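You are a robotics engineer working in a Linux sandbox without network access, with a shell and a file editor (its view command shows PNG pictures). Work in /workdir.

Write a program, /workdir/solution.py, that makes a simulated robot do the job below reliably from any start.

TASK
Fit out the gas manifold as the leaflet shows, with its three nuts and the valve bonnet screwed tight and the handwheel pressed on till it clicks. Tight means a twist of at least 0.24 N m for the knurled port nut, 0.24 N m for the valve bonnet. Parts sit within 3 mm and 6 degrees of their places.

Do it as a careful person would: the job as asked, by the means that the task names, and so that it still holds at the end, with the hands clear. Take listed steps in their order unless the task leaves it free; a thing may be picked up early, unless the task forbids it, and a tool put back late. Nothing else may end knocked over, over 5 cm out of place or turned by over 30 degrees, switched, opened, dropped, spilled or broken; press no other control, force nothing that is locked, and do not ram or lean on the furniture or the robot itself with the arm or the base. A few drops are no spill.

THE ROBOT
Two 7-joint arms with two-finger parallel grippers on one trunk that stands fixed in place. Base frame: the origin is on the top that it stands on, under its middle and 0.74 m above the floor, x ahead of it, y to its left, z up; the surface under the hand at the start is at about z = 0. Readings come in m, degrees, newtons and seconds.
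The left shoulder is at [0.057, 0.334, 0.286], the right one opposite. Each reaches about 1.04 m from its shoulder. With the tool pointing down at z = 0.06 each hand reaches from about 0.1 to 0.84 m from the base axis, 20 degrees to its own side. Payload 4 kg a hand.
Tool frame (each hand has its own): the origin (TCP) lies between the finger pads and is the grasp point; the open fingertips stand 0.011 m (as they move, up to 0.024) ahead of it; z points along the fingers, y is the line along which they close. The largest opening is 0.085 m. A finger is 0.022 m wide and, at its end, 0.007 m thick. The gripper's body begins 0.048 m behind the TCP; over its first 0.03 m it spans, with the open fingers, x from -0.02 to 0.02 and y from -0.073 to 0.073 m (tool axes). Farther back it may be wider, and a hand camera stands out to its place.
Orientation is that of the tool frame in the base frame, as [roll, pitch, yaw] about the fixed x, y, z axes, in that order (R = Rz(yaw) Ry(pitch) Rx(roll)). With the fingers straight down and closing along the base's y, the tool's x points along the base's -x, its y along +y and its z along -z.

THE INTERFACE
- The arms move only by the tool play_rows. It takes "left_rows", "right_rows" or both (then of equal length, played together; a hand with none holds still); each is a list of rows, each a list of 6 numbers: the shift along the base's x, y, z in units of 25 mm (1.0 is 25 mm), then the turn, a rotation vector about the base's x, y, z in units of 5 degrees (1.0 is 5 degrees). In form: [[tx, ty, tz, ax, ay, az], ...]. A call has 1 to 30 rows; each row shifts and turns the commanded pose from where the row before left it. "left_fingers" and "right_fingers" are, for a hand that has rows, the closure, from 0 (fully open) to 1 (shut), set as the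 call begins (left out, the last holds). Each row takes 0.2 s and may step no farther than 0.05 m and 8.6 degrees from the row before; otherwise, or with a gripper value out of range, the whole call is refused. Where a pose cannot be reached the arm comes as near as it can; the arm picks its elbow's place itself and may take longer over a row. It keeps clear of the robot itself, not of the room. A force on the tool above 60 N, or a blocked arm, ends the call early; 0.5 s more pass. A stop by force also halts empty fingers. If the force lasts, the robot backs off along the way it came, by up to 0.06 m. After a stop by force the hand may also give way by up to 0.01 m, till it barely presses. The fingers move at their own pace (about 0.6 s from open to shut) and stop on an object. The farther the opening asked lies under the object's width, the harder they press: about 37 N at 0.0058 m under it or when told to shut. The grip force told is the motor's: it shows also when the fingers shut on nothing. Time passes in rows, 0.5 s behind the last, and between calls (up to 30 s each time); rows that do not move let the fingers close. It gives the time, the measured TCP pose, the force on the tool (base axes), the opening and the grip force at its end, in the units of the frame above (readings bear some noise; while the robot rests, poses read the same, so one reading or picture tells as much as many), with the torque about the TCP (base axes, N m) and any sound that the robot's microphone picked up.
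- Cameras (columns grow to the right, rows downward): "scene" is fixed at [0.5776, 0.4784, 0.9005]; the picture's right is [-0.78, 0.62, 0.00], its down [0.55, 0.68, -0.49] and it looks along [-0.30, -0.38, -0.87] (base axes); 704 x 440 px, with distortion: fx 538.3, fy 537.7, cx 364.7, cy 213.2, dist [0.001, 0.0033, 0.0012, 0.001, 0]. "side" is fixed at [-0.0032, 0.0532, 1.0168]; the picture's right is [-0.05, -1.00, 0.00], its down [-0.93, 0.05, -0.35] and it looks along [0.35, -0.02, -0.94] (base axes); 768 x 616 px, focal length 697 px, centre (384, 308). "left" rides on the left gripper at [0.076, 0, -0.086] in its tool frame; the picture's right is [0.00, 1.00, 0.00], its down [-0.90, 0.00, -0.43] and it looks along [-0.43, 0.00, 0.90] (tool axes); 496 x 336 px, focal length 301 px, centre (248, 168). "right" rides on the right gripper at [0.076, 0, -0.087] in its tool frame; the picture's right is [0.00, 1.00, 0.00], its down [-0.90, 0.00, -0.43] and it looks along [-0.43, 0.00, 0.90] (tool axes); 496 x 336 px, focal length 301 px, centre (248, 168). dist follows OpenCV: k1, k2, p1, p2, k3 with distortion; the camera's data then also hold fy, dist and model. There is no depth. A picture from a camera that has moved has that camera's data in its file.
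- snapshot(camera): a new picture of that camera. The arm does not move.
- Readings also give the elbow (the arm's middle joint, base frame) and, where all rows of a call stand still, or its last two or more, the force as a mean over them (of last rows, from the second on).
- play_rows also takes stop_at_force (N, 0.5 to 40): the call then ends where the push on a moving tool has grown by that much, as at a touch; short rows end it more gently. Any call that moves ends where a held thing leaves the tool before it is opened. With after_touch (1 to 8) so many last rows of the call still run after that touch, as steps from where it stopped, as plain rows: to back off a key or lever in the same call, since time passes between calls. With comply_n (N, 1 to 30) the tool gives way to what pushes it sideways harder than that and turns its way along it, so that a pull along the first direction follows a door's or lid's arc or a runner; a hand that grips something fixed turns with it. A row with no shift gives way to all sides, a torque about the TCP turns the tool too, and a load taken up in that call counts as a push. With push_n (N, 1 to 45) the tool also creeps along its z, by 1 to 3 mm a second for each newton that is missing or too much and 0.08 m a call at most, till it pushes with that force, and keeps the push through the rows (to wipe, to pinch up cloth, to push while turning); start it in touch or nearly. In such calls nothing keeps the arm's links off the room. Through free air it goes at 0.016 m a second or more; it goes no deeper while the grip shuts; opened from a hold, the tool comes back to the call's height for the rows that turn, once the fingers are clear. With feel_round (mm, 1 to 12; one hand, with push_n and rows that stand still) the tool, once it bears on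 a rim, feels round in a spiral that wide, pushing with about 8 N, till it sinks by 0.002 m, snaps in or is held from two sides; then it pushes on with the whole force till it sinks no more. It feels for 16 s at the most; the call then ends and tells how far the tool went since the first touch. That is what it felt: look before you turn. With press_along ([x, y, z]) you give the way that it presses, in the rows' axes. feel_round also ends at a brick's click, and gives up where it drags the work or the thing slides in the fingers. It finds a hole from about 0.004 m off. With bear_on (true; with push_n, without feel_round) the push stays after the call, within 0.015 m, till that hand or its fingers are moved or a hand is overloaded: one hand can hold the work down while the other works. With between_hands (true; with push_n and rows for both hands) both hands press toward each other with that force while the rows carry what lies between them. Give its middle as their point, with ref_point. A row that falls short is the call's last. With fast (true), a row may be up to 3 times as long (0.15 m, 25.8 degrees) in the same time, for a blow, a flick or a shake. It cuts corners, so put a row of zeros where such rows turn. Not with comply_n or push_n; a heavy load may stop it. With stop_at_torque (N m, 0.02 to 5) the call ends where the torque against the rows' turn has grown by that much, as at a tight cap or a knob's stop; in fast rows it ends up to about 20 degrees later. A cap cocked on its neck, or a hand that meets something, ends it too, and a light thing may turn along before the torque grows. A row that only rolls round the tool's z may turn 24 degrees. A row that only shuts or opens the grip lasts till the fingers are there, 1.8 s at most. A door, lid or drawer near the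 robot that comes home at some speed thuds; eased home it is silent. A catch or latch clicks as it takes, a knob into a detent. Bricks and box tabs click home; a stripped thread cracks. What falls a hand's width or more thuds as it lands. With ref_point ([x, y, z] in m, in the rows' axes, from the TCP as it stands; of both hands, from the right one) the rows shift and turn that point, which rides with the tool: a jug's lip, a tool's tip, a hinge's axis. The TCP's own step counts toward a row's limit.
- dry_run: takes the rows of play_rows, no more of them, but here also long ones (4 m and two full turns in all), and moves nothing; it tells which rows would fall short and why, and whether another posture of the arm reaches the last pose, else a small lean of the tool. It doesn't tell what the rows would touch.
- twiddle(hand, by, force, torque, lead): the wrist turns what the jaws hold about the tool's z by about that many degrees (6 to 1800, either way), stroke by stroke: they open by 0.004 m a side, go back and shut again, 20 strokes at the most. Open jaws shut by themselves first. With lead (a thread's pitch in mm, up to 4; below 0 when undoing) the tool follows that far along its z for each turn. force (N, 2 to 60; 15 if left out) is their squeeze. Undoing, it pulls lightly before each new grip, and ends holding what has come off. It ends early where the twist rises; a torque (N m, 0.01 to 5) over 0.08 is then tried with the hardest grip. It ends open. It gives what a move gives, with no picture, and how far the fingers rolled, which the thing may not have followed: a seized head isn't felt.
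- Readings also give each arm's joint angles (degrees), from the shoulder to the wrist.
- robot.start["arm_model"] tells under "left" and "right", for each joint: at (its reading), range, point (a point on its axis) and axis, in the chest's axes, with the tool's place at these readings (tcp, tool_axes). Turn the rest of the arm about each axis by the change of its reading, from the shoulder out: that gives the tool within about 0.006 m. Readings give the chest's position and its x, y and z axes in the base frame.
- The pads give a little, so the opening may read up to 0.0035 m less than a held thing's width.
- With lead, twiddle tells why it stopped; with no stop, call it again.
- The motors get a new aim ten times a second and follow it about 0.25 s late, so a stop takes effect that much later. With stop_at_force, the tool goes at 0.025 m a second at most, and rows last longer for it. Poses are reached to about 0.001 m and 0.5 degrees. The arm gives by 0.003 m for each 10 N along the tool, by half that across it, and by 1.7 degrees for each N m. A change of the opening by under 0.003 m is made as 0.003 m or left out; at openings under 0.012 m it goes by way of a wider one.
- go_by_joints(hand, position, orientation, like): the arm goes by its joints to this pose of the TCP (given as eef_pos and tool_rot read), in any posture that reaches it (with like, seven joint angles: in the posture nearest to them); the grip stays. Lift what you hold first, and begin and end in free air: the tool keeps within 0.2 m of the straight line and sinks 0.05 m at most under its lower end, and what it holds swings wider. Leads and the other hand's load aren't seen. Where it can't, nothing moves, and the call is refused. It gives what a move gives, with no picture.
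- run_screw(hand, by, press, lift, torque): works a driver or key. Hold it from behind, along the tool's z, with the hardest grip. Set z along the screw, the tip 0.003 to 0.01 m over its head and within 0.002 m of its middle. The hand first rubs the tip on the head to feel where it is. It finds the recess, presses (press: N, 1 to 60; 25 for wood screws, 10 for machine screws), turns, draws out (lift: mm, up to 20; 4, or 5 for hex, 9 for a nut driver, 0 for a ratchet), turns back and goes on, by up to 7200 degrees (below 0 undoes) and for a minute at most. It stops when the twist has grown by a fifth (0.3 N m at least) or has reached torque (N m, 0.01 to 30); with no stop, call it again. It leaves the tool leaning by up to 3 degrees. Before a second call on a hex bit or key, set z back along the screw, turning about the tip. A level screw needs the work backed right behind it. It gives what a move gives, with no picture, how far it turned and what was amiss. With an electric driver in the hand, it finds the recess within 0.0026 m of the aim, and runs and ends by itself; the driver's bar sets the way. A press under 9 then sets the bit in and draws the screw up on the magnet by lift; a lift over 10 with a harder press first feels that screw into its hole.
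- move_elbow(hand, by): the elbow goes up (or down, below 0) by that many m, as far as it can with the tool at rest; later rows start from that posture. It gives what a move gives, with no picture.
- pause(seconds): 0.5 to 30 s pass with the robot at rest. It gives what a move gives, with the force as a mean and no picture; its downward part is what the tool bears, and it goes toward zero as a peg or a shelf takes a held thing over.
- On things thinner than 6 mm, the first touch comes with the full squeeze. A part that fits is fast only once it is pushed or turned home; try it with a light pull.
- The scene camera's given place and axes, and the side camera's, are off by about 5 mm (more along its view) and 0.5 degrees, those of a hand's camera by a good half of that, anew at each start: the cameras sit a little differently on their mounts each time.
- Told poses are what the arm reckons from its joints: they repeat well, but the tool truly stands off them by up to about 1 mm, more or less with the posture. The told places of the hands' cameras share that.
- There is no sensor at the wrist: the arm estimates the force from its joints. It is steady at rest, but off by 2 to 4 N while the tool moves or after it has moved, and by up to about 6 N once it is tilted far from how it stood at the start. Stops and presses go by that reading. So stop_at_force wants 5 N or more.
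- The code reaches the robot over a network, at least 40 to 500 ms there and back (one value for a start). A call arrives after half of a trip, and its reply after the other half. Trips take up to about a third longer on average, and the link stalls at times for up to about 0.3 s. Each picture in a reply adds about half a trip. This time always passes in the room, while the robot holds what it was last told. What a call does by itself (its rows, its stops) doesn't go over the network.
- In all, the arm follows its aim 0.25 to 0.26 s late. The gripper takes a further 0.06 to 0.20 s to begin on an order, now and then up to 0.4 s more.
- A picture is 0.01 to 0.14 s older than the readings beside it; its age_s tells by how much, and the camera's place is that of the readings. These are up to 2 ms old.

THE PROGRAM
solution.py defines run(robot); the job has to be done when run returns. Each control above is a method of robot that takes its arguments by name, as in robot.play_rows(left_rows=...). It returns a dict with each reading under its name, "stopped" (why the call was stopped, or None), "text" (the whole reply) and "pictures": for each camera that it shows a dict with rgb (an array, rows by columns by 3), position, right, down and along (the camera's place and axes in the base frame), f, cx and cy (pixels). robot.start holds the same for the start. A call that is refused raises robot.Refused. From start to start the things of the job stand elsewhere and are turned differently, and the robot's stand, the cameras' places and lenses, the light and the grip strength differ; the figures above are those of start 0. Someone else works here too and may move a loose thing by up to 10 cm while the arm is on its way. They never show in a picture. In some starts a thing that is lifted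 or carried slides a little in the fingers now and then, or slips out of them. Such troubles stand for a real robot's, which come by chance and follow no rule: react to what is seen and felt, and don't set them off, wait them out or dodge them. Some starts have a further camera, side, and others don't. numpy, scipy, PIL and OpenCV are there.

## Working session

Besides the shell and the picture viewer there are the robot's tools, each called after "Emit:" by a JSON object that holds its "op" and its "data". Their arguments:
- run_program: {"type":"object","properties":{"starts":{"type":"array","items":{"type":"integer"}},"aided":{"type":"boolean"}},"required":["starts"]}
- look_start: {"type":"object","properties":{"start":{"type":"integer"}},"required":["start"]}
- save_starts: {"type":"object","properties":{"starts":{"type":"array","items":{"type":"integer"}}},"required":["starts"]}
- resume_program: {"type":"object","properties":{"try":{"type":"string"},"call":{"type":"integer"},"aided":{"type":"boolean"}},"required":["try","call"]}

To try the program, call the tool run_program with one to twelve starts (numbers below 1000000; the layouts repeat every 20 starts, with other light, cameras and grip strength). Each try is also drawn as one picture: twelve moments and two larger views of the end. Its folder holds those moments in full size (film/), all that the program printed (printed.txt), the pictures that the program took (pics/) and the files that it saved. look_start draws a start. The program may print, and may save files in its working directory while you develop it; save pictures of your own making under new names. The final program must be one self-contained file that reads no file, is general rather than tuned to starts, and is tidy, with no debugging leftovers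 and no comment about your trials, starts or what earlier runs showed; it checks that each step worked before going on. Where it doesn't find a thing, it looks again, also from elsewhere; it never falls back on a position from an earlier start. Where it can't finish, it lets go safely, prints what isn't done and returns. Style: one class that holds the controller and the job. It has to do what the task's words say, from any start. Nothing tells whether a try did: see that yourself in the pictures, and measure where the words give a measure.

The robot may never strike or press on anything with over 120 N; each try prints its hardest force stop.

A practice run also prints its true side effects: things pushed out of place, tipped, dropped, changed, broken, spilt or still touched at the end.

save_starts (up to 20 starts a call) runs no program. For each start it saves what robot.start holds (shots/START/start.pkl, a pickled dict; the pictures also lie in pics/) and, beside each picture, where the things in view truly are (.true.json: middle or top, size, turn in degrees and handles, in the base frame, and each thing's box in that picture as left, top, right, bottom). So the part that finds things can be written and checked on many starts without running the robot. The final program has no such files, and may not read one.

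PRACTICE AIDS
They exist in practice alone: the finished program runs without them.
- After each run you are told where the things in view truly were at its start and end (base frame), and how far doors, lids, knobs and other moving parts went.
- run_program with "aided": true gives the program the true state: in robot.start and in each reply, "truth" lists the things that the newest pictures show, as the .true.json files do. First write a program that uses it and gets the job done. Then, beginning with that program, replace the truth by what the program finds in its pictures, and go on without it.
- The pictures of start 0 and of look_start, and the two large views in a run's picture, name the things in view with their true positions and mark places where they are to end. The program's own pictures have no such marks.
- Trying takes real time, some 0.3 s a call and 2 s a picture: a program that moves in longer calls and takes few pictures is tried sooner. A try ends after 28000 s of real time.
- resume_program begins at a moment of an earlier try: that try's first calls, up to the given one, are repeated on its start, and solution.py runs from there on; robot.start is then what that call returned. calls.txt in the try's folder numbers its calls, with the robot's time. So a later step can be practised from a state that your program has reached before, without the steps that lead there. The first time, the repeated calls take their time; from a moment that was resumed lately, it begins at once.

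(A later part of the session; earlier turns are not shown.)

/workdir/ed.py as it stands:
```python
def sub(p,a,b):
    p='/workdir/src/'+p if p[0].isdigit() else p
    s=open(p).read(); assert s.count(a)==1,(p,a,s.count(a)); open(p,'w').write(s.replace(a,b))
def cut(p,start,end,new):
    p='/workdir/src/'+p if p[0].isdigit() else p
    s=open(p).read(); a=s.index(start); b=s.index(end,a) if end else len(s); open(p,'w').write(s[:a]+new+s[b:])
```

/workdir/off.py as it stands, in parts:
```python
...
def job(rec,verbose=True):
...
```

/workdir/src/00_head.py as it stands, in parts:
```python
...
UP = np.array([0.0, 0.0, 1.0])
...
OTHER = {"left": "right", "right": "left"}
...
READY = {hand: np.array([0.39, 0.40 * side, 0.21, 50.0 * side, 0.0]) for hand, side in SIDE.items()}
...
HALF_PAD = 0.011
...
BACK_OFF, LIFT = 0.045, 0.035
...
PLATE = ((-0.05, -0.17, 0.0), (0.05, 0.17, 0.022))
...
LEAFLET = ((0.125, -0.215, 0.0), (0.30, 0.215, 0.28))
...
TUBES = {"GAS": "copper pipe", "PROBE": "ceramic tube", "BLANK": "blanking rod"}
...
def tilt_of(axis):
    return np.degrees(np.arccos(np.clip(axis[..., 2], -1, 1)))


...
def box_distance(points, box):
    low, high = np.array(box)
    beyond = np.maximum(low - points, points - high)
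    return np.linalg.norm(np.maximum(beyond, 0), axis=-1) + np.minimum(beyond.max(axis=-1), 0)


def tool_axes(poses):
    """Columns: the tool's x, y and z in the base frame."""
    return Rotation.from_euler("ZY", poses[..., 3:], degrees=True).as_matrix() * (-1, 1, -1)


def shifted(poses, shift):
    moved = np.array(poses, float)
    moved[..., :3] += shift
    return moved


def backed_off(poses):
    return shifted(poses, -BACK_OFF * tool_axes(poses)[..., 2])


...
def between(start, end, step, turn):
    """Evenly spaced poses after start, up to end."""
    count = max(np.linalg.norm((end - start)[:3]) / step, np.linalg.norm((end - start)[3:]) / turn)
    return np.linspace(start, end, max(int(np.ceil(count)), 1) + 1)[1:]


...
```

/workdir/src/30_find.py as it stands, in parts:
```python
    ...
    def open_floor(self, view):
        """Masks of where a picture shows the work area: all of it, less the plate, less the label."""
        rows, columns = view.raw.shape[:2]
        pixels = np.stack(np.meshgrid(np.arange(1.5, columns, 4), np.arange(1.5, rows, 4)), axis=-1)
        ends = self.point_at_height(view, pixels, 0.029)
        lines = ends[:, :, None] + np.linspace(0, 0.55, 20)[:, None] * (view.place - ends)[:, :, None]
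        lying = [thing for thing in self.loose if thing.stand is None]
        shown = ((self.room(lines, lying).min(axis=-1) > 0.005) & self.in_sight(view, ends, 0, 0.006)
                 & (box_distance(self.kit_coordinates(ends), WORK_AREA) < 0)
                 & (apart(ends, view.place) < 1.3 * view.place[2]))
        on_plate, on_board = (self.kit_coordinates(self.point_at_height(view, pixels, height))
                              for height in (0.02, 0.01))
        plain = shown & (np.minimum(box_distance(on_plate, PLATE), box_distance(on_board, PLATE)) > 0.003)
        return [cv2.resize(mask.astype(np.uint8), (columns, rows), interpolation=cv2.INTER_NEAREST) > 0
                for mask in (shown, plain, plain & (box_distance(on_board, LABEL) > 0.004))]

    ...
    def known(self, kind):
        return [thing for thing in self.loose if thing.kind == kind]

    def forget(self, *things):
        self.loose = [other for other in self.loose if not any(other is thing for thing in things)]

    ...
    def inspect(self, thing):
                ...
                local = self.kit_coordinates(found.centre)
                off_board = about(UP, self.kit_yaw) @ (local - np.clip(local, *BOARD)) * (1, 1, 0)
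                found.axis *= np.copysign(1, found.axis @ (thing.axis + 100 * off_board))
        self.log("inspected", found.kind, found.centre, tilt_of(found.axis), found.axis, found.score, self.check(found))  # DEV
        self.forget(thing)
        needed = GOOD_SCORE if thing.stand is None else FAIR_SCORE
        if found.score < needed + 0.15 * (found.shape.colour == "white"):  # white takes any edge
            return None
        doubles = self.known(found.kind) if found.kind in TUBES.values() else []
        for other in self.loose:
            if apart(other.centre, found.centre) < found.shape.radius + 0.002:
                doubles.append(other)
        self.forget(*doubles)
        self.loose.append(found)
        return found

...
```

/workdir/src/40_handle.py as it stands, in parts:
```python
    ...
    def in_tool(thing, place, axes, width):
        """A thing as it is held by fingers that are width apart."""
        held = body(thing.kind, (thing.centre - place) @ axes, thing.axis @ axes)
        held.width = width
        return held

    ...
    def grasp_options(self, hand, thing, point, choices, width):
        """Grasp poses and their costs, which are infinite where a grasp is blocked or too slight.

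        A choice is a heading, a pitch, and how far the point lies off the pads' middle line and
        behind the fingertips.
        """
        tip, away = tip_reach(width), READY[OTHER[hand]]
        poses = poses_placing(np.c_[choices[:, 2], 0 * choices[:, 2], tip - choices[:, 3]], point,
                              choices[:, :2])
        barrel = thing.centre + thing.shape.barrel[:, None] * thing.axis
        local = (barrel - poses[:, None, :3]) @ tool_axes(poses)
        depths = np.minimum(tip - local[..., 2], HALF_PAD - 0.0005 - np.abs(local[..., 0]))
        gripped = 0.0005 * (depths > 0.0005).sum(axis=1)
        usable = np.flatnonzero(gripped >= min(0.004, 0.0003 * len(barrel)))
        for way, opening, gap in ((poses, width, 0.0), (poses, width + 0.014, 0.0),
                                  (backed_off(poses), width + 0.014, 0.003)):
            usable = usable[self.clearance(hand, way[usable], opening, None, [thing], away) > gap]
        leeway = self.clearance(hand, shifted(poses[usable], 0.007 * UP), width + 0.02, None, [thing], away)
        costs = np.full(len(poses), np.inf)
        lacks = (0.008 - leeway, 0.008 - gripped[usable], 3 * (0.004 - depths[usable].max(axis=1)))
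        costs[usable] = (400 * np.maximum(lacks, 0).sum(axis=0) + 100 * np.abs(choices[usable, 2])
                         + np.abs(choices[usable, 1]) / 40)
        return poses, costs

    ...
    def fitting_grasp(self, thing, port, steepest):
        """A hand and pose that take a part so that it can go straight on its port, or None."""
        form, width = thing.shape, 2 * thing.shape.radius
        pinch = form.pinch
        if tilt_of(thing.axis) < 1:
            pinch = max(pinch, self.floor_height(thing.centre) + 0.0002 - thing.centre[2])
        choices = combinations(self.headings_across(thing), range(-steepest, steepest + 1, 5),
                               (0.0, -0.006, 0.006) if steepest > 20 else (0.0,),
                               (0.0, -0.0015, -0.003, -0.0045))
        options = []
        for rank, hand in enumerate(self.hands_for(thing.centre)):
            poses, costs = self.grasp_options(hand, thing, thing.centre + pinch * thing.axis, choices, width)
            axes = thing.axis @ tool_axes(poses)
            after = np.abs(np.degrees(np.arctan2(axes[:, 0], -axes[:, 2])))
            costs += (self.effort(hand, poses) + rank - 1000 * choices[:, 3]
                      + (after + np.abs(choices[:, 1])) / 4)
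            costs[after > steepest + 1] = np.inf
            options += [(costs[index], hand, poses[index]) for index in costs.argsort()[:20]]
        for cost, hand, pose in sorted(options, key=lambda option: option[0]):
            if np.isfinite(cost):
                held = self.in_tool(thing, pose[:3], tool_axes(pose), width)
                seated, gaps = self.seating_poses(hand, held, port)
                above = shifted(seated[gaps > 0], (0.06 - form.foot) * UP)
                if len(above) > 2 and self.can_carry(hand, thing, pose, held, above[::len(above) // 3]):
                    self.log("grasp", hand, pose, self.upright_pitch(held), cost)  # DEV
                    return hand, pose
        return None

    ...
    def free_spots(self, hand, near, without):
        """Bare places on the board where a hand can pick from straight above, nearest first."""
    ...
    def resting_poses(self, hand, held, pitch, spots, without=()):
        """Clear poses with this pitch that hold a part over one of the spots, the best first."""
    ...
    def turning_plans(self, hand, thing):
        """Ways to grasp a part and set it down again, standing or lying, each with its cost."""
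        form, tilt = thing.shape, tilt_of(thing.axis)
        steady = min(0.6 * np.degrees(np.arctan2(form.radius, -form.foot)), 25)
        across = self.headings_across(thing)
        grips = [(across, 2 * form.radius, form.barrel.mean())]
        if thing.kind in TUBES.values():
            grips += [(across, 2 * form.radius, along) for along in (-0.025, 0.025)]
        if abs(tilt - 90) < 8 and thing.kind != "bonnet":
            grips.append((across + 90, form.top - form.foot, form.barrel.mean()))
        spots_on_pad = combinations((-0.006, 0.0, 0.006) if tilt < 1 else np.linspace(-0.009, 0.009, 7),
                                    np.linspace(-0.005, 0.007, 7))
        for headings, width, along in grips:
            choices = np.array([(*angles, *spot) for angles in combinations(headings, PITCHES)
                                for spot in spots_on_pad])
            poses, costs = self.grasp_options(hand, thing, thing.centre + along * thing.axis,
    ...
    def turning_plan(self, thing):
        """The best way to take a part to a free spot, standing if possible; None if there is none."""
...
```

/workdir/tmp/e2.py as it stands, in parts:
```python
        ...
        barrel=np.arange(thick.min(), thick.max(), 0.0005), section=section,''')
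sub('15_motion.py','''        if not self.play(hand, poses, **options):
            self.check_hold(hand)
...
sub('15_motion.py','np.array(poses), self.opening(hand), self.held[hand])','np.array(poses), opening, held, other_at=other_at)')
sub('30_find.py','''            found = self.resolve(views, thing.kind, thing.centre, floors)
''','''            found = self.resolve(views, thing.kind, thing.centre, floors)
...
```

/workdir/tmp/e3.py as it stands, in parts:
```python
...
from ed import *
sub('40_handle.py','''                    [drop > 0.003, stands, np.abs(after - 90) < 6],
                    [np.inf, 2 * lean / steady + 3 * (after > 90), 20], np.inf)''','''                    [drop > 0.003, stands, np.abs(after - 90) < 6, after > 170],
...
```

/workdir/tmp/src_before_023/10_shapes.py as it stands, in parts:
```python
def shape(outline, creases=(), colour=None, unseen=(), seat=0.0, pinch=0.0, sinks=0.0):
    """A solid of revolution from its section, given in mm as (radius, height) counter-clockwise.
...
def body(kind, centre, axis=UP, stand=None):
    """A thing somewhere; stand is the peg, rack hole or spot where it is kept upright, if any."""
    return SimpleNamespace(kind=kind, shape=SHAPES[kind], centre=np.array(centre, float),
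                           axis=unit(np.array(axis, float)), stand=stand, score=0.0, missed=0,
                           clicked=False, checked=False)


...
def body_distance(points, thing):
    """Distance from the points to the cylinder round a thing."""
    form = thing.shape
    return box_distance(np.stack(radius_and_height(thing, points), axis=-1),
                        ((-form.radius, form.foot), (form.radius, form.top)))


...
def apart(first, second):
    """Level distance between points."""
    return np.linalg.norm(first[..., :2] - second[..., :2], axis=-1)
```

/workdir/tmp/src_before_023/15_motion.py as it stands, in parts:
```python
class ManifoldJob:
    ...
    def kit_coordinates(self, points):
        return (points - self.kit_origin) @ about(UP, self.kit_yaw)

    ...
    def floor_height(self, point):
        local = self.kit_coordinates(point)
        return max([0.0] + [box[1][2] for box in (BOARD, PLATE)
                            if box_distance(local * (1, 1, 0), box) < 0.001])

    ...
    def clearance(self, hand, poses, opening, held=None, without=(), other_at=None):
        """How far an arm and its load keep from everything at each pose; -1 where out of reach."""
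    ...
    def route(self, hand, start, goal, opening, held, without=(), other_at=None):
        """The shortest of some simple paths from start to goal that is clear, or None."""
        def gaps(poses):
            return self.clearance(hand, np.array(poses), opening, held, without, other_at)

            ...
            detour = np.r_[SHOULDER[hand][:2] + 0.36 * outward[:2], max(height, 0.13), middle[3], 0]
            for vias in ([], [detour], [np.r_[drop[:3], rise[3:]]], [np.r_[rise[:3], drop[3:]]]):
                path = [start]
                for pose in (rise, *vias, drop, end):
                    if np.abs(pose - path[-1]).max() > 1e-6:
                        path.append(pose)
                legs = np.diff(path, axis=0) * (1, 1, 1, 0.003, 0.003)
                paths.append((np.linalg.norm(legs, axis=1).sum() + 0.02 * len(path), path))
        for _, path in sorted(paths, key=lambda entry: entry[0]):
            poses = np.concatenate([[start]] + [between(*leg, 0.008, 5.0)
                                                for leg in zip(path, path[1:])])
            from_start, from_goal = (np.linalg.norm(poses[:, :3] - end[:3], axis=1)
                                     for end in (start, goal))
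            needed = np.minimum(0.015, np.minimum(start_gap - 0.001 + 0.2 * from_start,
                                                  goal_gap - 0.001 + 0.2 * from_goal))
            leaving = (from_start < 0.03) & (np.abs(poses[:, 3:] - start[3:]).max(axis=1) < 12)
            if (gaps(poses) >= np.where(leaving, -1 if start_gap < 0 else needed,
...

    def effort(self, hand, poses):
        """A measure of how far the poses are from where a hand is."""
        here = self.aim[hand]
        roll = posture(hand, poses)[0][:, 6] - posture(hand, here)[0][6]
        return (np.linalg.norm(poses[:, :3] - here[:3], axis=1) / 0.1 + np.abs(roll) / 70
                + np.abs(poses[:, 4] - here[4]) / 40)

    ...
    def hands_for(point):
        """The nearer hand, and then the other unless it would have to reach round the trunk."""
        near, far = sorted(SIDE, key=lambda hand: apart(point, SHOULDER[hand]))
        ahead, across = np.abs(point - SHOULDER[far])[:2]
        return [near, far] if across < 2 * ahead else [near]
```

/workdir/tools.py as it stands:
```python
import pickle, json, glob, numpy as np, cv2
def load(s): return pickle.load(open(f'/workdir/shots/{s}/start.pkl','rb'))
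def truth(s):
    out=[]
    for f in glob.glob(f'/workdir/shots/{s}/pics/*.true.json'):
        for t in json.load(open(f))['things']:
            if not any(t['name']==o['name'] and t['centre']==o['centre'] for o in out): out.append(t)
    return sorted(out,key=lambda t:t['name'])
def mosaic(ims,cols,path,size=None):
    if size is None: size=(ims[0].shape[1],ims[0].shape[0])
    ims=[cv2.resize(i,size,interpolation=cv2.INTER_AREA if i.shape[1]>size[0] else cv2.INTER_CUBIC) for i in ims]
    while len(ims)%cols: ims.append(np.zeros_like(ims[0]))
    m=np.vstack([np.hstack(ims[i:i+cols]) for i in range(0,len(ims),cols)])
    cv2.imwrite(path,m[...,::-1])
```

View /workdir/tmp/a.png

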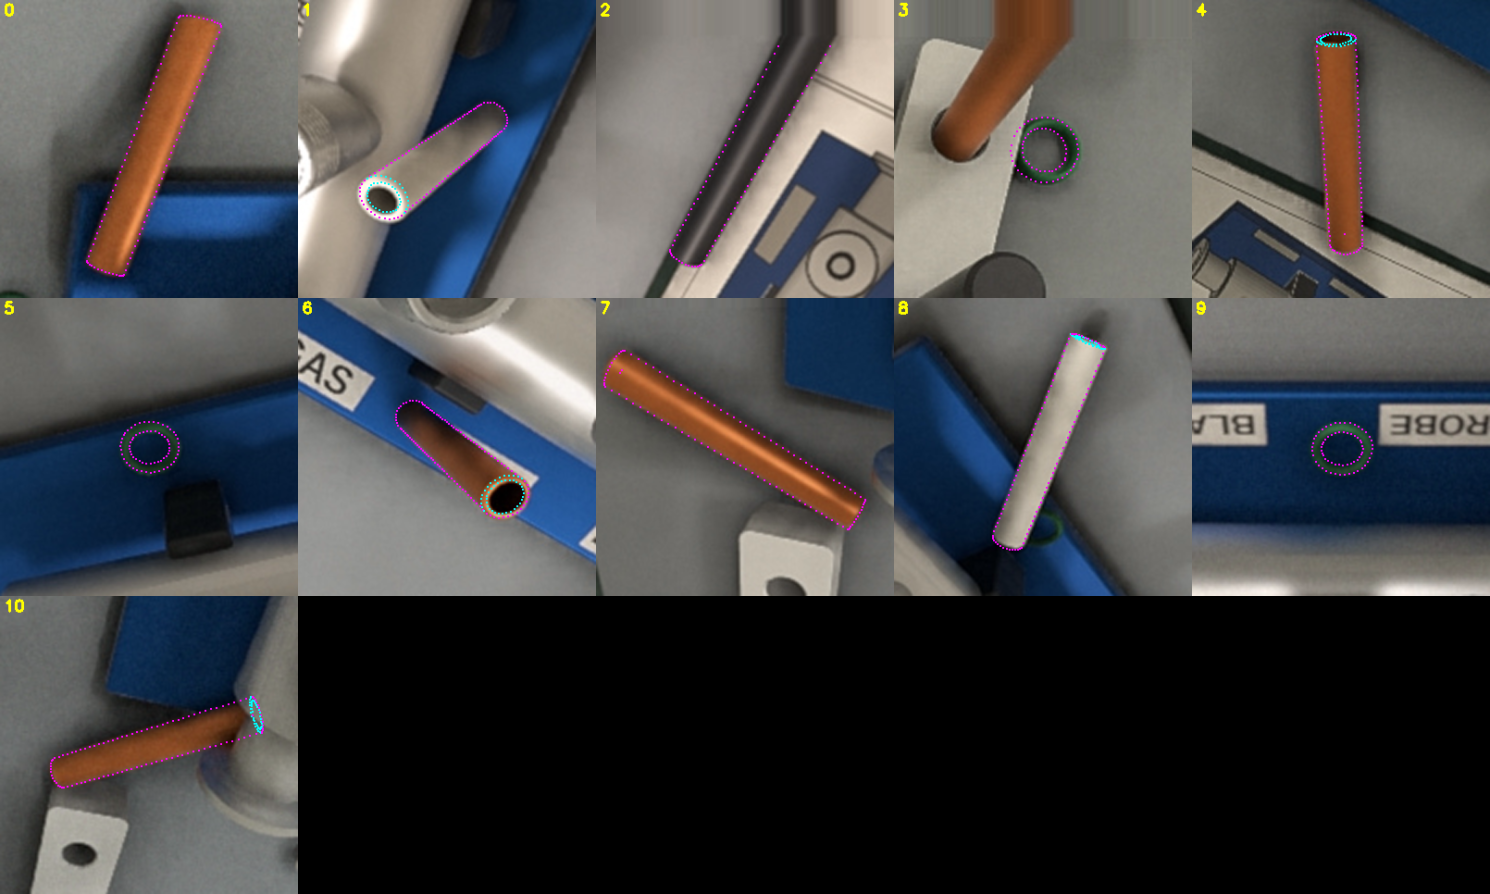

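```bash
cd /workdir; cat t12.py | head -40; cat > t24.py <<'E'
from off import *
C=pickle.load(open('tmp/nograsp.pkl','rb'))
def case(i):
    s,hand,opening,kind,c,a=C[i]
    j=job(dict(state=s,hand=hand,opening=opening),False); j.loose=[t for t in j.loose if not (t.kind==kind and apart(t.centre,c)<0.03)]
    t=body(kind,c,a); j.loose.append(t); return j,t
if __name__=='__main__':
  for i in map(int,sys.argv[1:]):
    j,t=case(i); t0=time.time()
    print(i,t.kind,'loose near',[(x.kind,j.kit_coordinates(x.centre).round(2).tolist()) for x in j.loose if x is not t and apart(x.centre,t.centre)<0.1])
    for hand in j.hands_for(t.centre):
        plans=sorted(j.turning_plans(hand,t),key=lambda p:p.cost)
        print('  ',hand,len(plans),f'{time.time()-t0:.0f}s')
        for p in plans[:1]:
            held=j.in_tool(t,p.pose[:3],tool_axes(p.pose),p.width); away=READY[OTHER[hand]]
            spots=j.free_spots(hand,t.centre,[t])[::3]; goals=j.resting_poses(hand,held,p.pitch,spots,[t])
            print('     ',p.pose.round(3),p.width,p.pitch,round(p.cost,1),'spots',len(spots),'goals',len(goals),'to',j.route(hand,j.aim[hand],backed_off(p.pose),p.width+0.014,None,(),away) is not None,
              'gap lifted',j.clearance(hand,shifted(p.pose,LIFT*UP)[None],p.width,held,[t],away),'from',[j.route(hand,shifted(p.pose,LIFT*UP),g,p.width,held,[t],away) is not None for g in goals[:12:4]],f'{time.time()-t0:.0f}s',flush=True)
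E
timeout 280 python t24.py 0 2 4 7 8 10 > tmp/o1 2>&1 & timeout 280 python t24.py 3 5 9 1; wait; cat tmp/o1
```

```text
from off import *
def why(j,hand,pose,opening,without):
    q=posture(hand,pose[None])[0][0]
    bad=[i+1 for i in range(7) if not JOINT_LOW[i]<=q[i]<=JOINT_HIGH[i]]
    c,r=arm_balls(hand,pose[None],opening); g=j.room(c,without)[0]-r; i=g.argmin()
    return f'q{q.round(0)} bad{bad} gap {g[i]*1000:.1f} at {c[0,i].round(3)} r {r[i]}'
if __name__=='__main__':
  for run,p in (('020_start37',65),('020_start21',71),('020_start24',73)):
    R=records(run); j=job(R[p-1]); j.aim={h:READY[h].copy() for h in SIDE}
    thing=min(j.known('ferrule'),key=lambda t:apart(t.centre,SHOULDER['left'])); thing.centre[2]=j.floor_height(thing.centre)+0.0068; print(run,thing.centre,j.kit_origin,[(t.kind,t.centre.round(3)) for t in j.loose if t.centre[1]>0.1])
    rad=np.degrees(np.arctan2(*(thing.centre-SHOULDER['left'])[1::-1]))
    for dh in (0,-40):
      for pitch in (20,30,40,50,60):
        pose=poses_placing((0,0,tip_reach(0.0195)),thing.centre-0.002*UP,np.r_[rad+dh,pitch])
        print(dh,pitch,why(j,'left',pose,0.0335,[thing]),'|',why(j,'left',backed_off(pose),0.0335,[thing])[-70:])
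3 ring loose near [('ring', [-0.06, 0.28, 0.02]), ('copper pipe', [0.04, 0.24, 0.05]), ('blanking rod', [0.04, 0.29, 0.05])]
   left 0 1s
   right 0 2s
5 ring loose near []
   left 156 1s
      [0.463 0.12  0.047 0.    0.   ] 0.019 0 5.3 spots 8 goals 133 to True gap lifted [0.0104] from [False, False, False] 8s
   right 156 9s
      [0.463 0.12  0.047 0.    0.   ] 0.019 0 5.3 spots 9 goals 150 to True gap lifted [0.0104] from [False, False, False] 17s
9 ring loose near []
   right 0 1s
   left 0 2s
1 ceramic tube loose near []
   right 60 7s
      [  0.427  -0.029   0.107 190.     40.   ] 0.011699999999999999 -45 22.1 spots 5 goals 3 to True gap lifted [0.0028] from [False] 9s
   left 105 15s
      [  0.427  -0.029   0.107 190.     40.   ] 0.011699999999999999 -45 22.1 spots 4 goals 7 to True gap lifted [0.0028] from [False, False] 19s
0 copper pipe loose near []
   left 46 0s
      [  0.481   0.082   0.048 342.752   0.   ] 0.011699999999999999 -10 20.2 spots 4 goals 50 to True gap lifted [0.006] from [False, False, False] 5s
   right 66 5s
      [  0.481   0.082   0.048 342.752   0.   ] 0.011699999999999999 -10 20.2 spots 5 goals 59 to True gap lifted [0.006] from [False, False, False] 10s
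2 blanking rod loose near [('poppet', [0.14, -0.06, 0.02]), ('poppet', [0.14, 0.04, 0.02]), ('poppet', [0.14, 0.07, 0.02]), ('poppet', [0.14, -0.1, 0.02]), ('poppet', [0.14, -0.02, 0.02]), ('nut', [0.12, 0.03, 0.02])]
   right 0 1s
   left 0 1s
4 copper pipe loose near [('poppet', [0.14, 0.05, 0.02]), ('poppet', [0.14, -0.02, 0.02]), ('bonnet', [0.09, 0.05, 0.03])]
   left 0 1s
   right 0 1s
7 copper pipe loose near [('ceramic tube', [0.05, 0.24, 0.05]), ('blanking rod', [0.05, 0.29, 0.05])]
   left 150 0s
      [  0.499   0.214   0.037 157.294   0.   ] 0.011699999999999999 0 20.0 spots 7 goals 106 to True gap lifted [0.018] from [True, False, True] 3s
   right 107 4s
      [  0.499   0.214   0.037 157.294   0.   ] 0.011699999999999999 0 20.0 spots 8 goals 128 to True gap lifted [0.018] from [True, False, True] 6s
8 ceramic tube loose near [('ring', [0.04, 0.09, 0.02]), ('copper pipe', [0.06, 0.19, 0.02])]
   left 58 1s
      [ 0.497  0.165  0.042 37.617  0.   ] 0.011699999999999999 -10 20.2 spots 7 goals 87 to True gap lifted [0.008] from [False, False, False] 7s
   right 26 7s
      [   0.497    0.165    0.042 -142.383    0.   ] 0.011699999999999999 10 20.2 spots 8 goals 113 to True gap lifted [0.008] from [False, False, False] 13s
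10 copper pipe loose near [('bonnet', [0.04, 0.19, 0.03])]
   left 0 1s
   right 0 1s
```

```bash
cd /workdir; python - <<'E'
from ed import *
cut('15_motion.py','        for _, path in sorted(paths','    def effort(','''        narrow = None
        for _, path in sorted(paths, key=lambda entry: entry[0]):
            poses = np.concatenate([[start]] + [between(*leg, 0.008, 5.0)
                                                for leg in zip(path, path[1:])])
            from_start, from_goal = (np.linalg.norm(poses[:, :3] - end[:3], axis=1)
                                     for end in (start, goal))
            leaving = (from_start < 0.03) & (np.abs(poses[:, 3:] - start[3:]).max(axis=1) < 12)
            found = gaps(poses)

            def clear(margin_at_start, margin_at_goal):
                needed = np.minimum(np.minimum(margin_at_start, margin_at_goal) - 0.001, 0.015)
                return (found >= np.where(leaving, -1 if start_gap < 0 else needed,
                                          np.maximum(needed, 0))).all()

            if clear(start_gap + 0.2 * from_start, goal_gap + 0.2 * from_goal):
                return path[1:] or [start]
            if narrow is None and clear(min(start_gap, 0.004) + 0.2 * apart(poses, start),
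                                        min(goal_gap, 0.004) + 0.2 * apart(poses, goal)):
                narrow = path[1:]  # it rises or sinks close beside something
        return narrow

''')
sub('30_find.py','''        plain = shown & (np.minimum(box_distance(on_plate, PLATE), box_distance(on_board, PLATE)) > 0.003)
''','''        plain = shown & (np.min([box_distance(on_plate, PLATE), box_distance(on_board, PLATE),
                                 box_distance(on_board, LEAFLET)], axis=0) > 0.003)
''')
sub('30_find.py','''        doubles = self.known(found.kind) if found.kind in TUBES.values() else []
        for other in self.loose:
            if apart(other.centre, found.centre) < found.shape.radius + 0.002:
                doubles.append(other)
        self.forget(*doubles)
''','''        self.forget(*(other for other in self.loose  # other sightings of the same thing
                      if body_distance(other.centre, found) < 0.7 * other.shape.radius
                      or other.kind == found.kind in TUBES.values()))
''')
sub('40_handle.py','''        barrel = thing.centre + thing.shape.barrel''','''        slope = np.radians(choices[:, 1])
        poses[:, 2] = np.maximum(poses[:, 2], self.floor_height(thing.centre) + 0.0002
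                                 + tip * np.cos(slope) + HALF_PAD * np.abs(np.sin(slope)))
        barrel = thing.centre + thing.shape.barrel''')
sub('40_handle.py','''        pinch = form.pinch
        if tilt_of(thing.axis) < 1:
            pinch = max(pinch, self.floor_height(thing.centre) + 0.0002 - thing.centre[2])
''','''        point = thing.centre + form.pinch * thing.axis
''')
sub('40_handle.py','self.grasp_options(hand, thing, thing.centre + pinch * thing.axis, choices, width)','self.grasp_options(hand, thing, point, choices, width)')
sub('40_handle.py','''        if thing.kind in TUBES.values():
            grips +=''','''        if thing.kind in TUBES.values() and tilt > 1:
            grips +=''')
E
cat > t25.py <<'E'
from t24 import *
for i in map(int,sys.argv[1:]):
    j,t=case(i); t0=time.time()
    j.forget(*(o for o in j.loose if o is not t and (body_distance(o.centre,t)<0.7*o.shape.radius or (j.kit_coordinates(o.centre)[0]>0.115 and abs(j.kit_coordinates(o.centre)[1])<0.2))))
    port={'ring':'GAS',**{v:k for k,v in TUBES.items()}}.get(t.kind,'VENT')
    g=j.fitting_grasp(t,port,20); pl=None if g else j.turning_plan(t); g2=None if g else j.fitting_grasp(t,port,55)
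    print(i,t.kind,j.kit_coordinates(t.centre).round(3),'|',g and g[1].round(3),pl and (pl.pose.round(3),round(pl.width,3),pl.pitch),g2 and g2[1].round(3),f'{time.time()-t0:.0f}s',flush=True)
E
timeout 400 python t25.py 0 2 4 7 8 10 > tmp/o1 2>&1 & timeout 400 python t25.py 3 5 9 1 6; wait; cat tmp/o1; ./seg.sh 025_start34 352 380 200
```

```text
3 ring [0.016 0.227 0.012] | None None None 1s
5 ring [0.042 0.09  0.024] | [  0.457   0.12    0.047 180.      0.   ] None None 2s
9 ring [-0.031  0.006  0.024] | None None None 1s
1 ceramic tube [0.031 0.045 0.061] | [ 0.448 -0.026  0.102  0.     5.   ] None None 1s
6 copper pipe [-0.037  0.078  0.061] | [  0.378   0.108   0.098 180.      0.   ] None None 2s
0 copper pipe [0.066 0.153 0.026] | None (array([  0.481,   0.082,   0.048, 342.752,   0.   ]), np.float64(0.012), -10) None 3s
2 blanking rod [ 0.126 -0.022  0.012] | None None None 1s
4 copper pipe [0.097 0.059 0.017] | None (array([ 0.512,  0.04 ,  0.037, 33.291,  0.   ]), np.float64(0.012), 0) None 3s
7 copper pipe [0.061 0.194 0.017] | None (array([  0.499,   0.214,   0.037, 157.294,   0.   ]), np.float64(0.012), 0) None 1s
8 ceramic tube [0.063 0.12  0.026] | None (array([ 0.497,  0.165,  0.042, 37.617,  0.   ]), np.float64(0.012), -10) None 4s
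10 copper pipe [0.031 0.186 0.023] | None (array([   0.402,    0.071,    0.044, -137.689,  -20.   ]), np.float64(0.012), -5) None 2s
352 p112 611s INJECT drop blanking rod [-.0223 .0922 .1378]
352 p112 611s STEP blanking rod 2
369 p118 641s inspected blanking rod [.256 .0203 .0164] 89.0915 [.2967 .9548 .0159] .5282 | TRUE [.255, .02, .016] tilt 90 err [1. .3 .4]
369 p118 641s turning plan {'cost': 20.0, 'hand': 'left', 'pose': ([ .2559, .0202, .0361, 72.7373, . ]), 'width': .0116, 'pitch': 0, 'stands': F} [-.0001 -. .0197]
369 p118 641s grasp left [ .2623 .0405 .0402 252.7373 -35. ] 54.0915 32.8051
374 p119 659s  last look [ .0005 .0011 -. ] .3959 [ .002 .0006 -.0004]
376 p119 663s  play short left [ .2627 .0416 .0402 252.5144 -35. ] [.2616 .0381 .0435] False [] [41.4, 41.1, 22.2, 138.6, -93.2, 49.6, -5.1]
377 p119 665s TROUBLE the fingers met something on the way to the blanking rod
```

```bash
cd /workdir; wc -l src/*.py; cat src/00_head.py src/10_shapes.py
```

```text
  204 src/00_head.py
   99 src/10_shapes.py
  278 src/15_motion.py
  270 src/20_vision.py
  309 src/30_find.py
  316 src/40_handle.py
  315 src/50_job.py
 1791 total
"""Fit out the gas manifold: rings, ferrules, tubes, nuts, poppet, bonnet and handwheel.

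Everything is found with the two hand cameras, by fitting models of the round parts to the edges
in the pictures.  Lengths are in metres and angles in degrees.  A tool pose is the array
(x, y, z, heading, pitch): the fingers point down, tipped by pitch about their closing line and
then turned by heading about the vertical.  A body is a kind of thing with a centre and an axis.
A step that fails raises RuntimeError; the job then tidies up and tries that part again.
"""
import collections
import contextlib
import itertools
from types import SimpleNamespace

import cv2
import numpy as np
from scipy.spatial.transform import Rotation

UP = np.array([0.0, 0.0, 1.0])

# The robot.
SIDE = {"left": 1, "right": -1}
OTHER = {"left": "right", "right": "left"}
SHOULDER = {"left": np.array([0.06, 0.33, 0.286]), "right": np.array([0.06, -0.33, 0.286])}
READY = {hand: np.array([0.39, 0.40 * side, 0.21, 50.0 * side, 0.0]) for hand, side in SIDE.items()}
UPPER_ARM, FOREARM, WRIST_TO_TCP = 0.4208, 0.3143, 0.31
JOINT_LOW = np.array([-150, 1, -1, 20, -120, 10, -167])
JOINT_HIGH = np.array([150, 110, 1, 143, 120, 113, 167])
MAST = [((-0.11, -0.05, 0.0), (0.05, 0.05, 0.8)), ((0.0, -0.03, 0.07), (0.088, 0.03, 0.115))]
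FULL_OPENING = 0.085
HALF_PAD = 0.011
CAMERA_PLACE = np.array([0.0763, 0.0, -0.0861])
CAMERA_AXES = np.array([[0.0, 1.0, 0.0], [-0.9027, 0.0, -0.4303], [-0.4303, 0.0, 0.9027]])
STILL = [0.0] * 6
BACK_OFF, LIFT = 0.045, 0.035
PITCHES = range(-45, 61, 5)

# Edge fitting; step and noise are in pixels, a score is the mean strength of the edges met.
EDGE_STEP = 0.5
EDGE_NOISE = 1.5
GOOD_SCORE, FAIR_SCORE = 0.36, 0.25
# The tool's heading and pitch, the slant of the view and its place along the manifold.
CALIBRATION_VIEWS = ((0, -15, 35, 0.0), (0, 15, 0, -0.1), (0, 15, 0, 0.1), (90, 0, 20, 0.0),
                     (180, 0, 20, 0.05), (180, 25, 0, -0.05))
# Where a target may lie in a picture, right and down from its middle, clear of the fingers.
PICTURE_PLACES = (*itertools.product((-0.45, 0.0, 0.45), (-0.34, -0.12)), (0.0, 0.1))
# Distance and slant of the views; each search takes the next.
SURVEY_VIEWS = ((0.32, 0), (0.25, 0), (0.24, 30))

# The kit, in the frame of the manifold: origin on the bench under its middle, y along it.
PORT_TOP = 0.098
PORTS = {"GAS": 0.12, "PROBE": 0.04, "BLANK": -0.04, "VENT": -0.12}
PEGS = [(-0.055, 0.23, 0.021), (-0.055, 0.285, 0.021), (-0.055, 0.34, 0.021)]
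RACK_HOLES = [(0.045, 0.238, 0.049), (0.045, 0.29, 0.049), (0.045, 0.342, 0.049)]
BOARD = ((-0.21, -0.39, 0.0), (0.12, 0.39, 0.01))
LABEL = ((-0.21, -0.075, 0.01), (-0.19, 0.075, 0.01))
PLATE = ((-0.05, -0.17, 0.0), (0.05, 0.17, 0.022))
PIPE = ((-0.022, -0.185, 0.034), (0.022, 0.185, 0.078))
RACK = ((0.03, 0.215, 0.0), (0.06, 0.37, 0.03))
LEAFLET = ((0.125, -0.215, 0.0), (0.30, 0.215, 0.28))
SHELF = ((0.19, -1.0, 0.42), (0.5, 1.0, 0.8))
WORK_AREA = ((-0.31, -0.5, -1.0), (0.24, 0.52, 1.0))
WALLS = [((0.32, -1.0, 0.0), (0.5, 1.0, 1.0)), ((-0.6, 0.70, 0.0), (0.5, 1.0, 1.0)),
         ((-0.6, 0.65, 0.42), (0.5, 1.0, 1.0))]  # the last leaves the elbow room to swing

# The leaflet's steps, in order.
TUBES = {"GAS": "copper pipe", "PROBE": "ceramic tube", "BLANK": "blanking rod"}
STEPS = ([("ring", port) for port in TUBES] + [("ferrule", port) for port in TUBES]
         + [(tube, port) for port, tube in TUBES.items()] + [("nut", port) for port in TUBES]
         + [("poppet", "VENT"), ("bonnet", "VENT"), ("handwheel", "VENT")])
SCATTERED = ("ferrule", "nut", "poppet", "bonnet", "handwheel")
THREADED = ("nut", "bonnet")
THREAD_TURN, STROKE = 1080, 280
TIGHT = 0.28
# Sideways steps, along the tool's x and y, at which a tube is tried on its ferrule.
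HOPS = 0.0013 * np.array([(-1, 0), (1, 0), (0, 1), (0, -1), (-2, 0), (2, 0),
                          (-1.2, 1), (-1.2, -1), (1.2, 1), (1.2, -1)])
TRIES = 7


def unit(vector):
    return vector / np.maximum(np.linalg.norm(vector, axis=-1, keepdims=True), 1e-12)


def dot(first, second):
    return (first * second).sum(-1)


def wrap(degrees):
    return (degrees + 180) % 360 - 180


def tilt_of(axis):
    return np.degrees(np.arccos(np.clip(axis[..., 2], -1, 1)))


def about(axis, degrees):
    return Rotation.from_rotvec(np.asarray(axis) * degrees, degrees=True).as_matrix()


def combinations(*ranges):
    return np.array(list(itertools.product(*ranges)), float)


def grid(reach, step, heights=(0.0,)):
    """Shifts on a level square grid, repeated at the given heights."""
    line = np.arange(-reach, reach + step / 2, step)
    return combinations(line, line, heights)


def cross_axes(axis):
    """Two unit vectors at right angles to the axis and to each other."""
    first = unit(np.cross(axis, (1.0, 0.0, 0.0) if abs(axis[0]) < 0.9 else (0.0, 1.0, 0.0)))
    return first, np.cross(axis, first)


def corners(box):
    return combinations(*zip(*box))


def box_distance(points, box):
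    low, high = np.array(box)
    beyond = np.maximum(low - points, points - high)
    return np.linalg.norm(np.maximum(beyond, 0), axis=-1) + np.minimum(beyond.max(axis=-1), 0)


def tool_axes(poses):
    """Columns: the tool's x, y and z in the base frame."""
    return Rotation.from_euler("ZY", poses[..., 3:], degrees=True).as_matrix() * (-1, 1, -1)


def shifted(poses, shift):
    moved = np.array(poses, float)
    moved[..., :3] += shift
    return moved


def backed_off(poses):
    return shifted(poses, -BACK_OFF * tool_axes(poses)[..., 2])


def poses_placing(tool_point, places, angles):
    """The poses with these headings and pitches that bring a point of the tool to the places."""
    poses = np.concatenate([np.zeros(np.shape(angles)[:-1] + (3,)), angles], axis=-1)
    return shifted(poses, places - dot(tool_axes(poses), np.asarray(tool_point)[..., None, :]))


def between(start, end, step, turn):
    """Evenly spaced poses after start, up to end."""
    count = max(np.linalg.norm((end - start)[:3]) / step, np.linalg.norm((end - start)[3:]) / turn)
    return np.linspace(start, end, max(int(np.ceil(count)), 1) + 1)[1:]


def posture(hand, poses):
    """Joint angles and elbow place of an arm that takes the poses with its elbow highest."""
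    mirror = np.array([1, SIDE[hand], 1])
    axes = tool_axes(poses)
    tool_x, tool_z = axes[..., 0] * mirror, axes[..., 2] * mirror
    span = poses[..., :3] * mirror - WRIST_TO_TCP * tool_z - SHOULDER["left"]
    length, out = np.linalg.norm(span, axis=-1), unit(span * (1, 1, 0))
    bend = np.arccos(np.clip((length ** 2 - UPPER_ARM ** 2 - FOREARM ** 2)
                             / (2 * UPPER_ARM * FOREARM), -1, 1))
    lean = (np.arccos(span[..., 2] / length)
            - np.arctan2(FOREARM * np.sin(bend), UPPER_ARM + FOREARM * np.cos(bend)))
    upper, fore, under = (np.sin(angle)[..., None] * out + np.cos(angle)[..., None] * UP
                          for angle in (lean, lean + bend, lean + bend + np.pi / 2))
    hinge = unit(np.cross(fore, tool_z))
    joints = [-np.arctan2(out[..., 1], out[..., 0]), lean, 0 * lean, bend,
              np.arctan2(dot(tool_z, np.cross(UP, out)), dot(tool_z, under)),
              np.arccos(np.clip(dot(tool_z, fore), -1, 1)),
              np.arctan2(-dot(tool_x, hinge), -dot(tool_x, np.cross(hinge, tool_z)))]
    return np.degrees(np.stack(joints, axis=-1)), (SHOULDER["left"] + UPPER_ARM * upper) * mirror


def tip_reach(opening):
    """How far the fingertips stand ahead of the TCP at an opening."""
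    swing = 0.0376 - (FULL_OPENING - opening) / 2
    return 0.011 + 0.97 * (np.sqrt(0.0571 ** 2 - swing ** 2) - 0.043)


def tool_balls(opening):
    """Balls (x, y, z, radius) that cover the fingers, the gripper and the wrist."""
    pad, tip = opening / 2, tip_reach(opening)
    quarter = [(0.0105, pad + 0.0005, tip - 0.0005, 0.0005),
               (0.0105, pad + 0.007, tip - 0.0005, 0.0005),
               (0.0, pad + 0.0035, tip - 0.0035, 0.0035), (0.006, pad + 0.006, tip - 0.011, 0.006),
               (0.0, pad + 0.013, tip - 0.024, 0.013), (0.0, pad + 0.018, tip - 0.045, 0.018),
               (0.0, 0.05, -0.06, 0.024), (0.0, 0.02, -0.07, 0.022), (0.0, 0.0, -0.095, 0.046)]
    balls = [np.multiply(ball, (x, y, 1, 1)) for ball in quarter for x in (1, -1) for y in (1, -1)]
    balls += [(0.0, 0.0, z, 0.05) for z in np.linspace(-0.14, -WRIST_TO_TCP, 5)]
    for y in (1, -1):
        balls += [(0.081, 0.01 * y, -0.092, 0.031), (0.05, 0.028 * y, -0.165, 0.026),
                  (-0.052, 0.008 * y, -0.09, 0.026)]
    return np.unique(np.array(balls) + 0.0, axis=0)


def arm_balls(hand, poses, opening):
    """Centres and radii of balls that cover an arm from its elbow on, at each of the poses."""
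    balls, axes = tool_balls(opening), tool_axes(poses)
    wrist, elbow = poses[:, :3] - WRIST_TO_TCP * axes[..., 2], posture(hand, poses)[1]
    centres = np.concatenate([poses[:, None, :3] + balls[:, :3] @ axes.transpose(0, 2, 1),
                              np.linspace(elbow, wrist, 4, endpoint=False, axis=1)], axis=1)
    return centres, np.r_[balls[:, 3], 0.09, 0.075, 0.065, 0.06]


def shape(outline, creases=(), colour=None, unseen=(), seat=0.0, pinch=0.0, sinks=0.0):
    """A solid of revolution from its section, given in mm as (radius, height) counter-clockwise.

    The corners listed in creases show as edges even against the thing itself; those in unseen
    never do.  For a part, seat is the height of its centre when fitted, sinks how far above that
    it is let go, and pinch how far above its centre the fingertips go.
    """
    section = np.array(outline, float) / 1000
    sides = np.roll(section, -1, axis=0) - section
    filled = cv2.fillPoly(np.zeros((400, 120), np.uint8),
                          [np.round(section * 4000 + (0, 200)).astype(np.int32)], 1)
    thick = section[section[:, 0] > 0.9 * section[:, 0].max(), 1]
    return SimpleNamespace(
        barrel=np.arange(thick.min(), thick.max(), 0.0005), section=section, normals=unit(sides[:, ::-1] * (1, -1)), creases=creases, unseen=unseen,
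        colour=colour, solid=cv2.erode(filled, np.ones((3, 3))) > 0, radius=section[:, 0].max(),
        foot=section[:, 1].min(), top=section[:, 1].max(), seat=seat, rest=seat + sinks, pinch=pinch)


def tube(bore, colour):
    return shape([(bore, -38.6), (5.85, -38.6), (5.85, 38.6), (bore, 38.6)], (0, 1, 2, 3), colour,
                 seat=0.111, pinch=0.012)


CORD = [(8.0 + 1.5 * np.cos(angle), 1.5 * np.sin(angle)) for angle in np.radians(range(0, 360, 30))]
SHAPES = {
    "arm base": shape([(0, -170), (48, -170), (48, 170), (0, 170)]),
    "peg": shape([(0, -11), (8, -11), (8, -2), (5.4, -2), (5.4, 3), (0, 3)]),
    "bare spot": shape([(0, -40), (6, -40), (6, -39), (0, -39)]),
    "rack hole": shape([(6.5, -39), (15, -39), (15, -19), (6.5, -19)]),
    "port": shape([(6.3, -40), (13.2, -40), (13.2, -12), (13.2, -0.1), (10.3, -0.3), (10.3, -6),
                   (6.3, -6)], (3, 4, 6), unseen=(0, 1, 2)),
    "vent": shape([(7.25, -40), (13.2, -40), (13.2, -12), (13.2, -0.1), (7.25, -0.3)], (3, 4),
                  "brass", unseen=(0, 1, 2)),
    "ring": shape(CORD, (), "green", seat=0.094, pinch=-0.003, sinks=0.008),
    "ring's hole": shape(CORD, (), "green", unseen=(9, 10, 11, 0, 1, 2, 3)),
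    "ferrule": shape([(6.2, -6.4), (9.75, -6.3), (9.75, 6.5), (6.2, 6.6)], (0, 1, 2, 3), "brass",
                     seat=0.103, pinch=-0.002),
    "copper pipe": tube(4.6, "copper"),
    "ceramic tube": tube(4.0, "white"),
    "blanking rod": tube(0.0, "black"),
    "nut": shape([(14.4, -11.7), (17.75, -11.7), (17.75, 11.4), (6.3, 11.8), (6.3, 6.5),
                  (14.4, 6.5)], (0, 1, 2, 3), seat=0.102, pinch=-0.008, sinks=0.0045),
    "poppet": shape([(0, -13), (6.9, -13), (6.9, 13.1), (0, 13.1)], (1, 2), "blue",
                    seat=0.0955, pinch=0.0045),
    "bonnet": shape([(14.4, -20.6), (17.75, -20.6), (17.75, 2.4), (7.9, 2.4), (7.9, 8.8), (4, 8.8),
                     (4, 20.5), (0, 20.5), (0, -1), (14.4, -1)], (0, 1, 2, 4, 6), "brass",
                    seat=0.110, pinch=-0.016, sinks=0.0045),
    "handwheel": shape([(4.2, -8.8), (16, -8.8), (20, -5.5), (20.6, 8.8), (0, 8.8), (0, 3),
                        (4.2, 3)], (0, 3), "red", seat=0.128, pinch=-0.005, sinks=0.002),
}
EITHER_WAY_UP = ("ring", "ferrule", "poppet", *TUBES.values())


def body(kind, centre, axis=UP, stand=None):
    """A thing somewhere; stand is the peg, rack hole or spot where it is kept upright, if any."""
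    return SimpleNamespace(kind=kind, shape=SHAPES[kind], centre=np.array(centre, float),
                           axis=unit(np.array(axis, float)), stand=stand, score=0.0, missed=0,
                           clicked=False, checked=False)


def radius_and_height(thing, points):
    offset = points - thing.centre
    height = offset @ thing.axis
    return np.sqrt(np.maximum(dot(offset, offset) - height ** 2, 0)), height


def inside(thing, points):
    radius, height = radius_and_height(thing, points)
    rows = np.clip(np.round(height * 4000) + 200, 0, 399).astype(int)
    return thing.shape.solid[rows, np.minimum(np.round(radius * 4000), 119).astype(int)]


def body_distance(points, thing):
    """Distance from the points to the cylinder round a thing."""
    form = thing.shape
    return box_distance(np.stack(radius_and_height(thing, points), axis=-1),
                        ((-form.radius, form.foot), (form.radius, form.top)))


def rim_points(thing):
    """Points round the corners of a thing's section."""
    first, second = cross_axes(thing.axis)
    out = np.array([np.cos(angle) * first + np.sin(angle) * second
                    for angle in np.radians(np.arange(0, 360, 45))])
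    return np.concatenate([thing.centre + radius * out + height * thing.axis
                           for radius, height in thing.shape.section])


def resting_height(form, tilt):
    """How high the centre of a thing that leans by tilt stands above its lowest point."""
    angle = np.radians(tilt)
    return (form.section @ (abs(np.sin(angle)), -np.cos(angle))).max(axis=0) + 0.0004


def apart(first, second):
    """Level distance between points."""
    return np.linalg.norm(first[..., :2] - second[..., :2], axis=-1)
```

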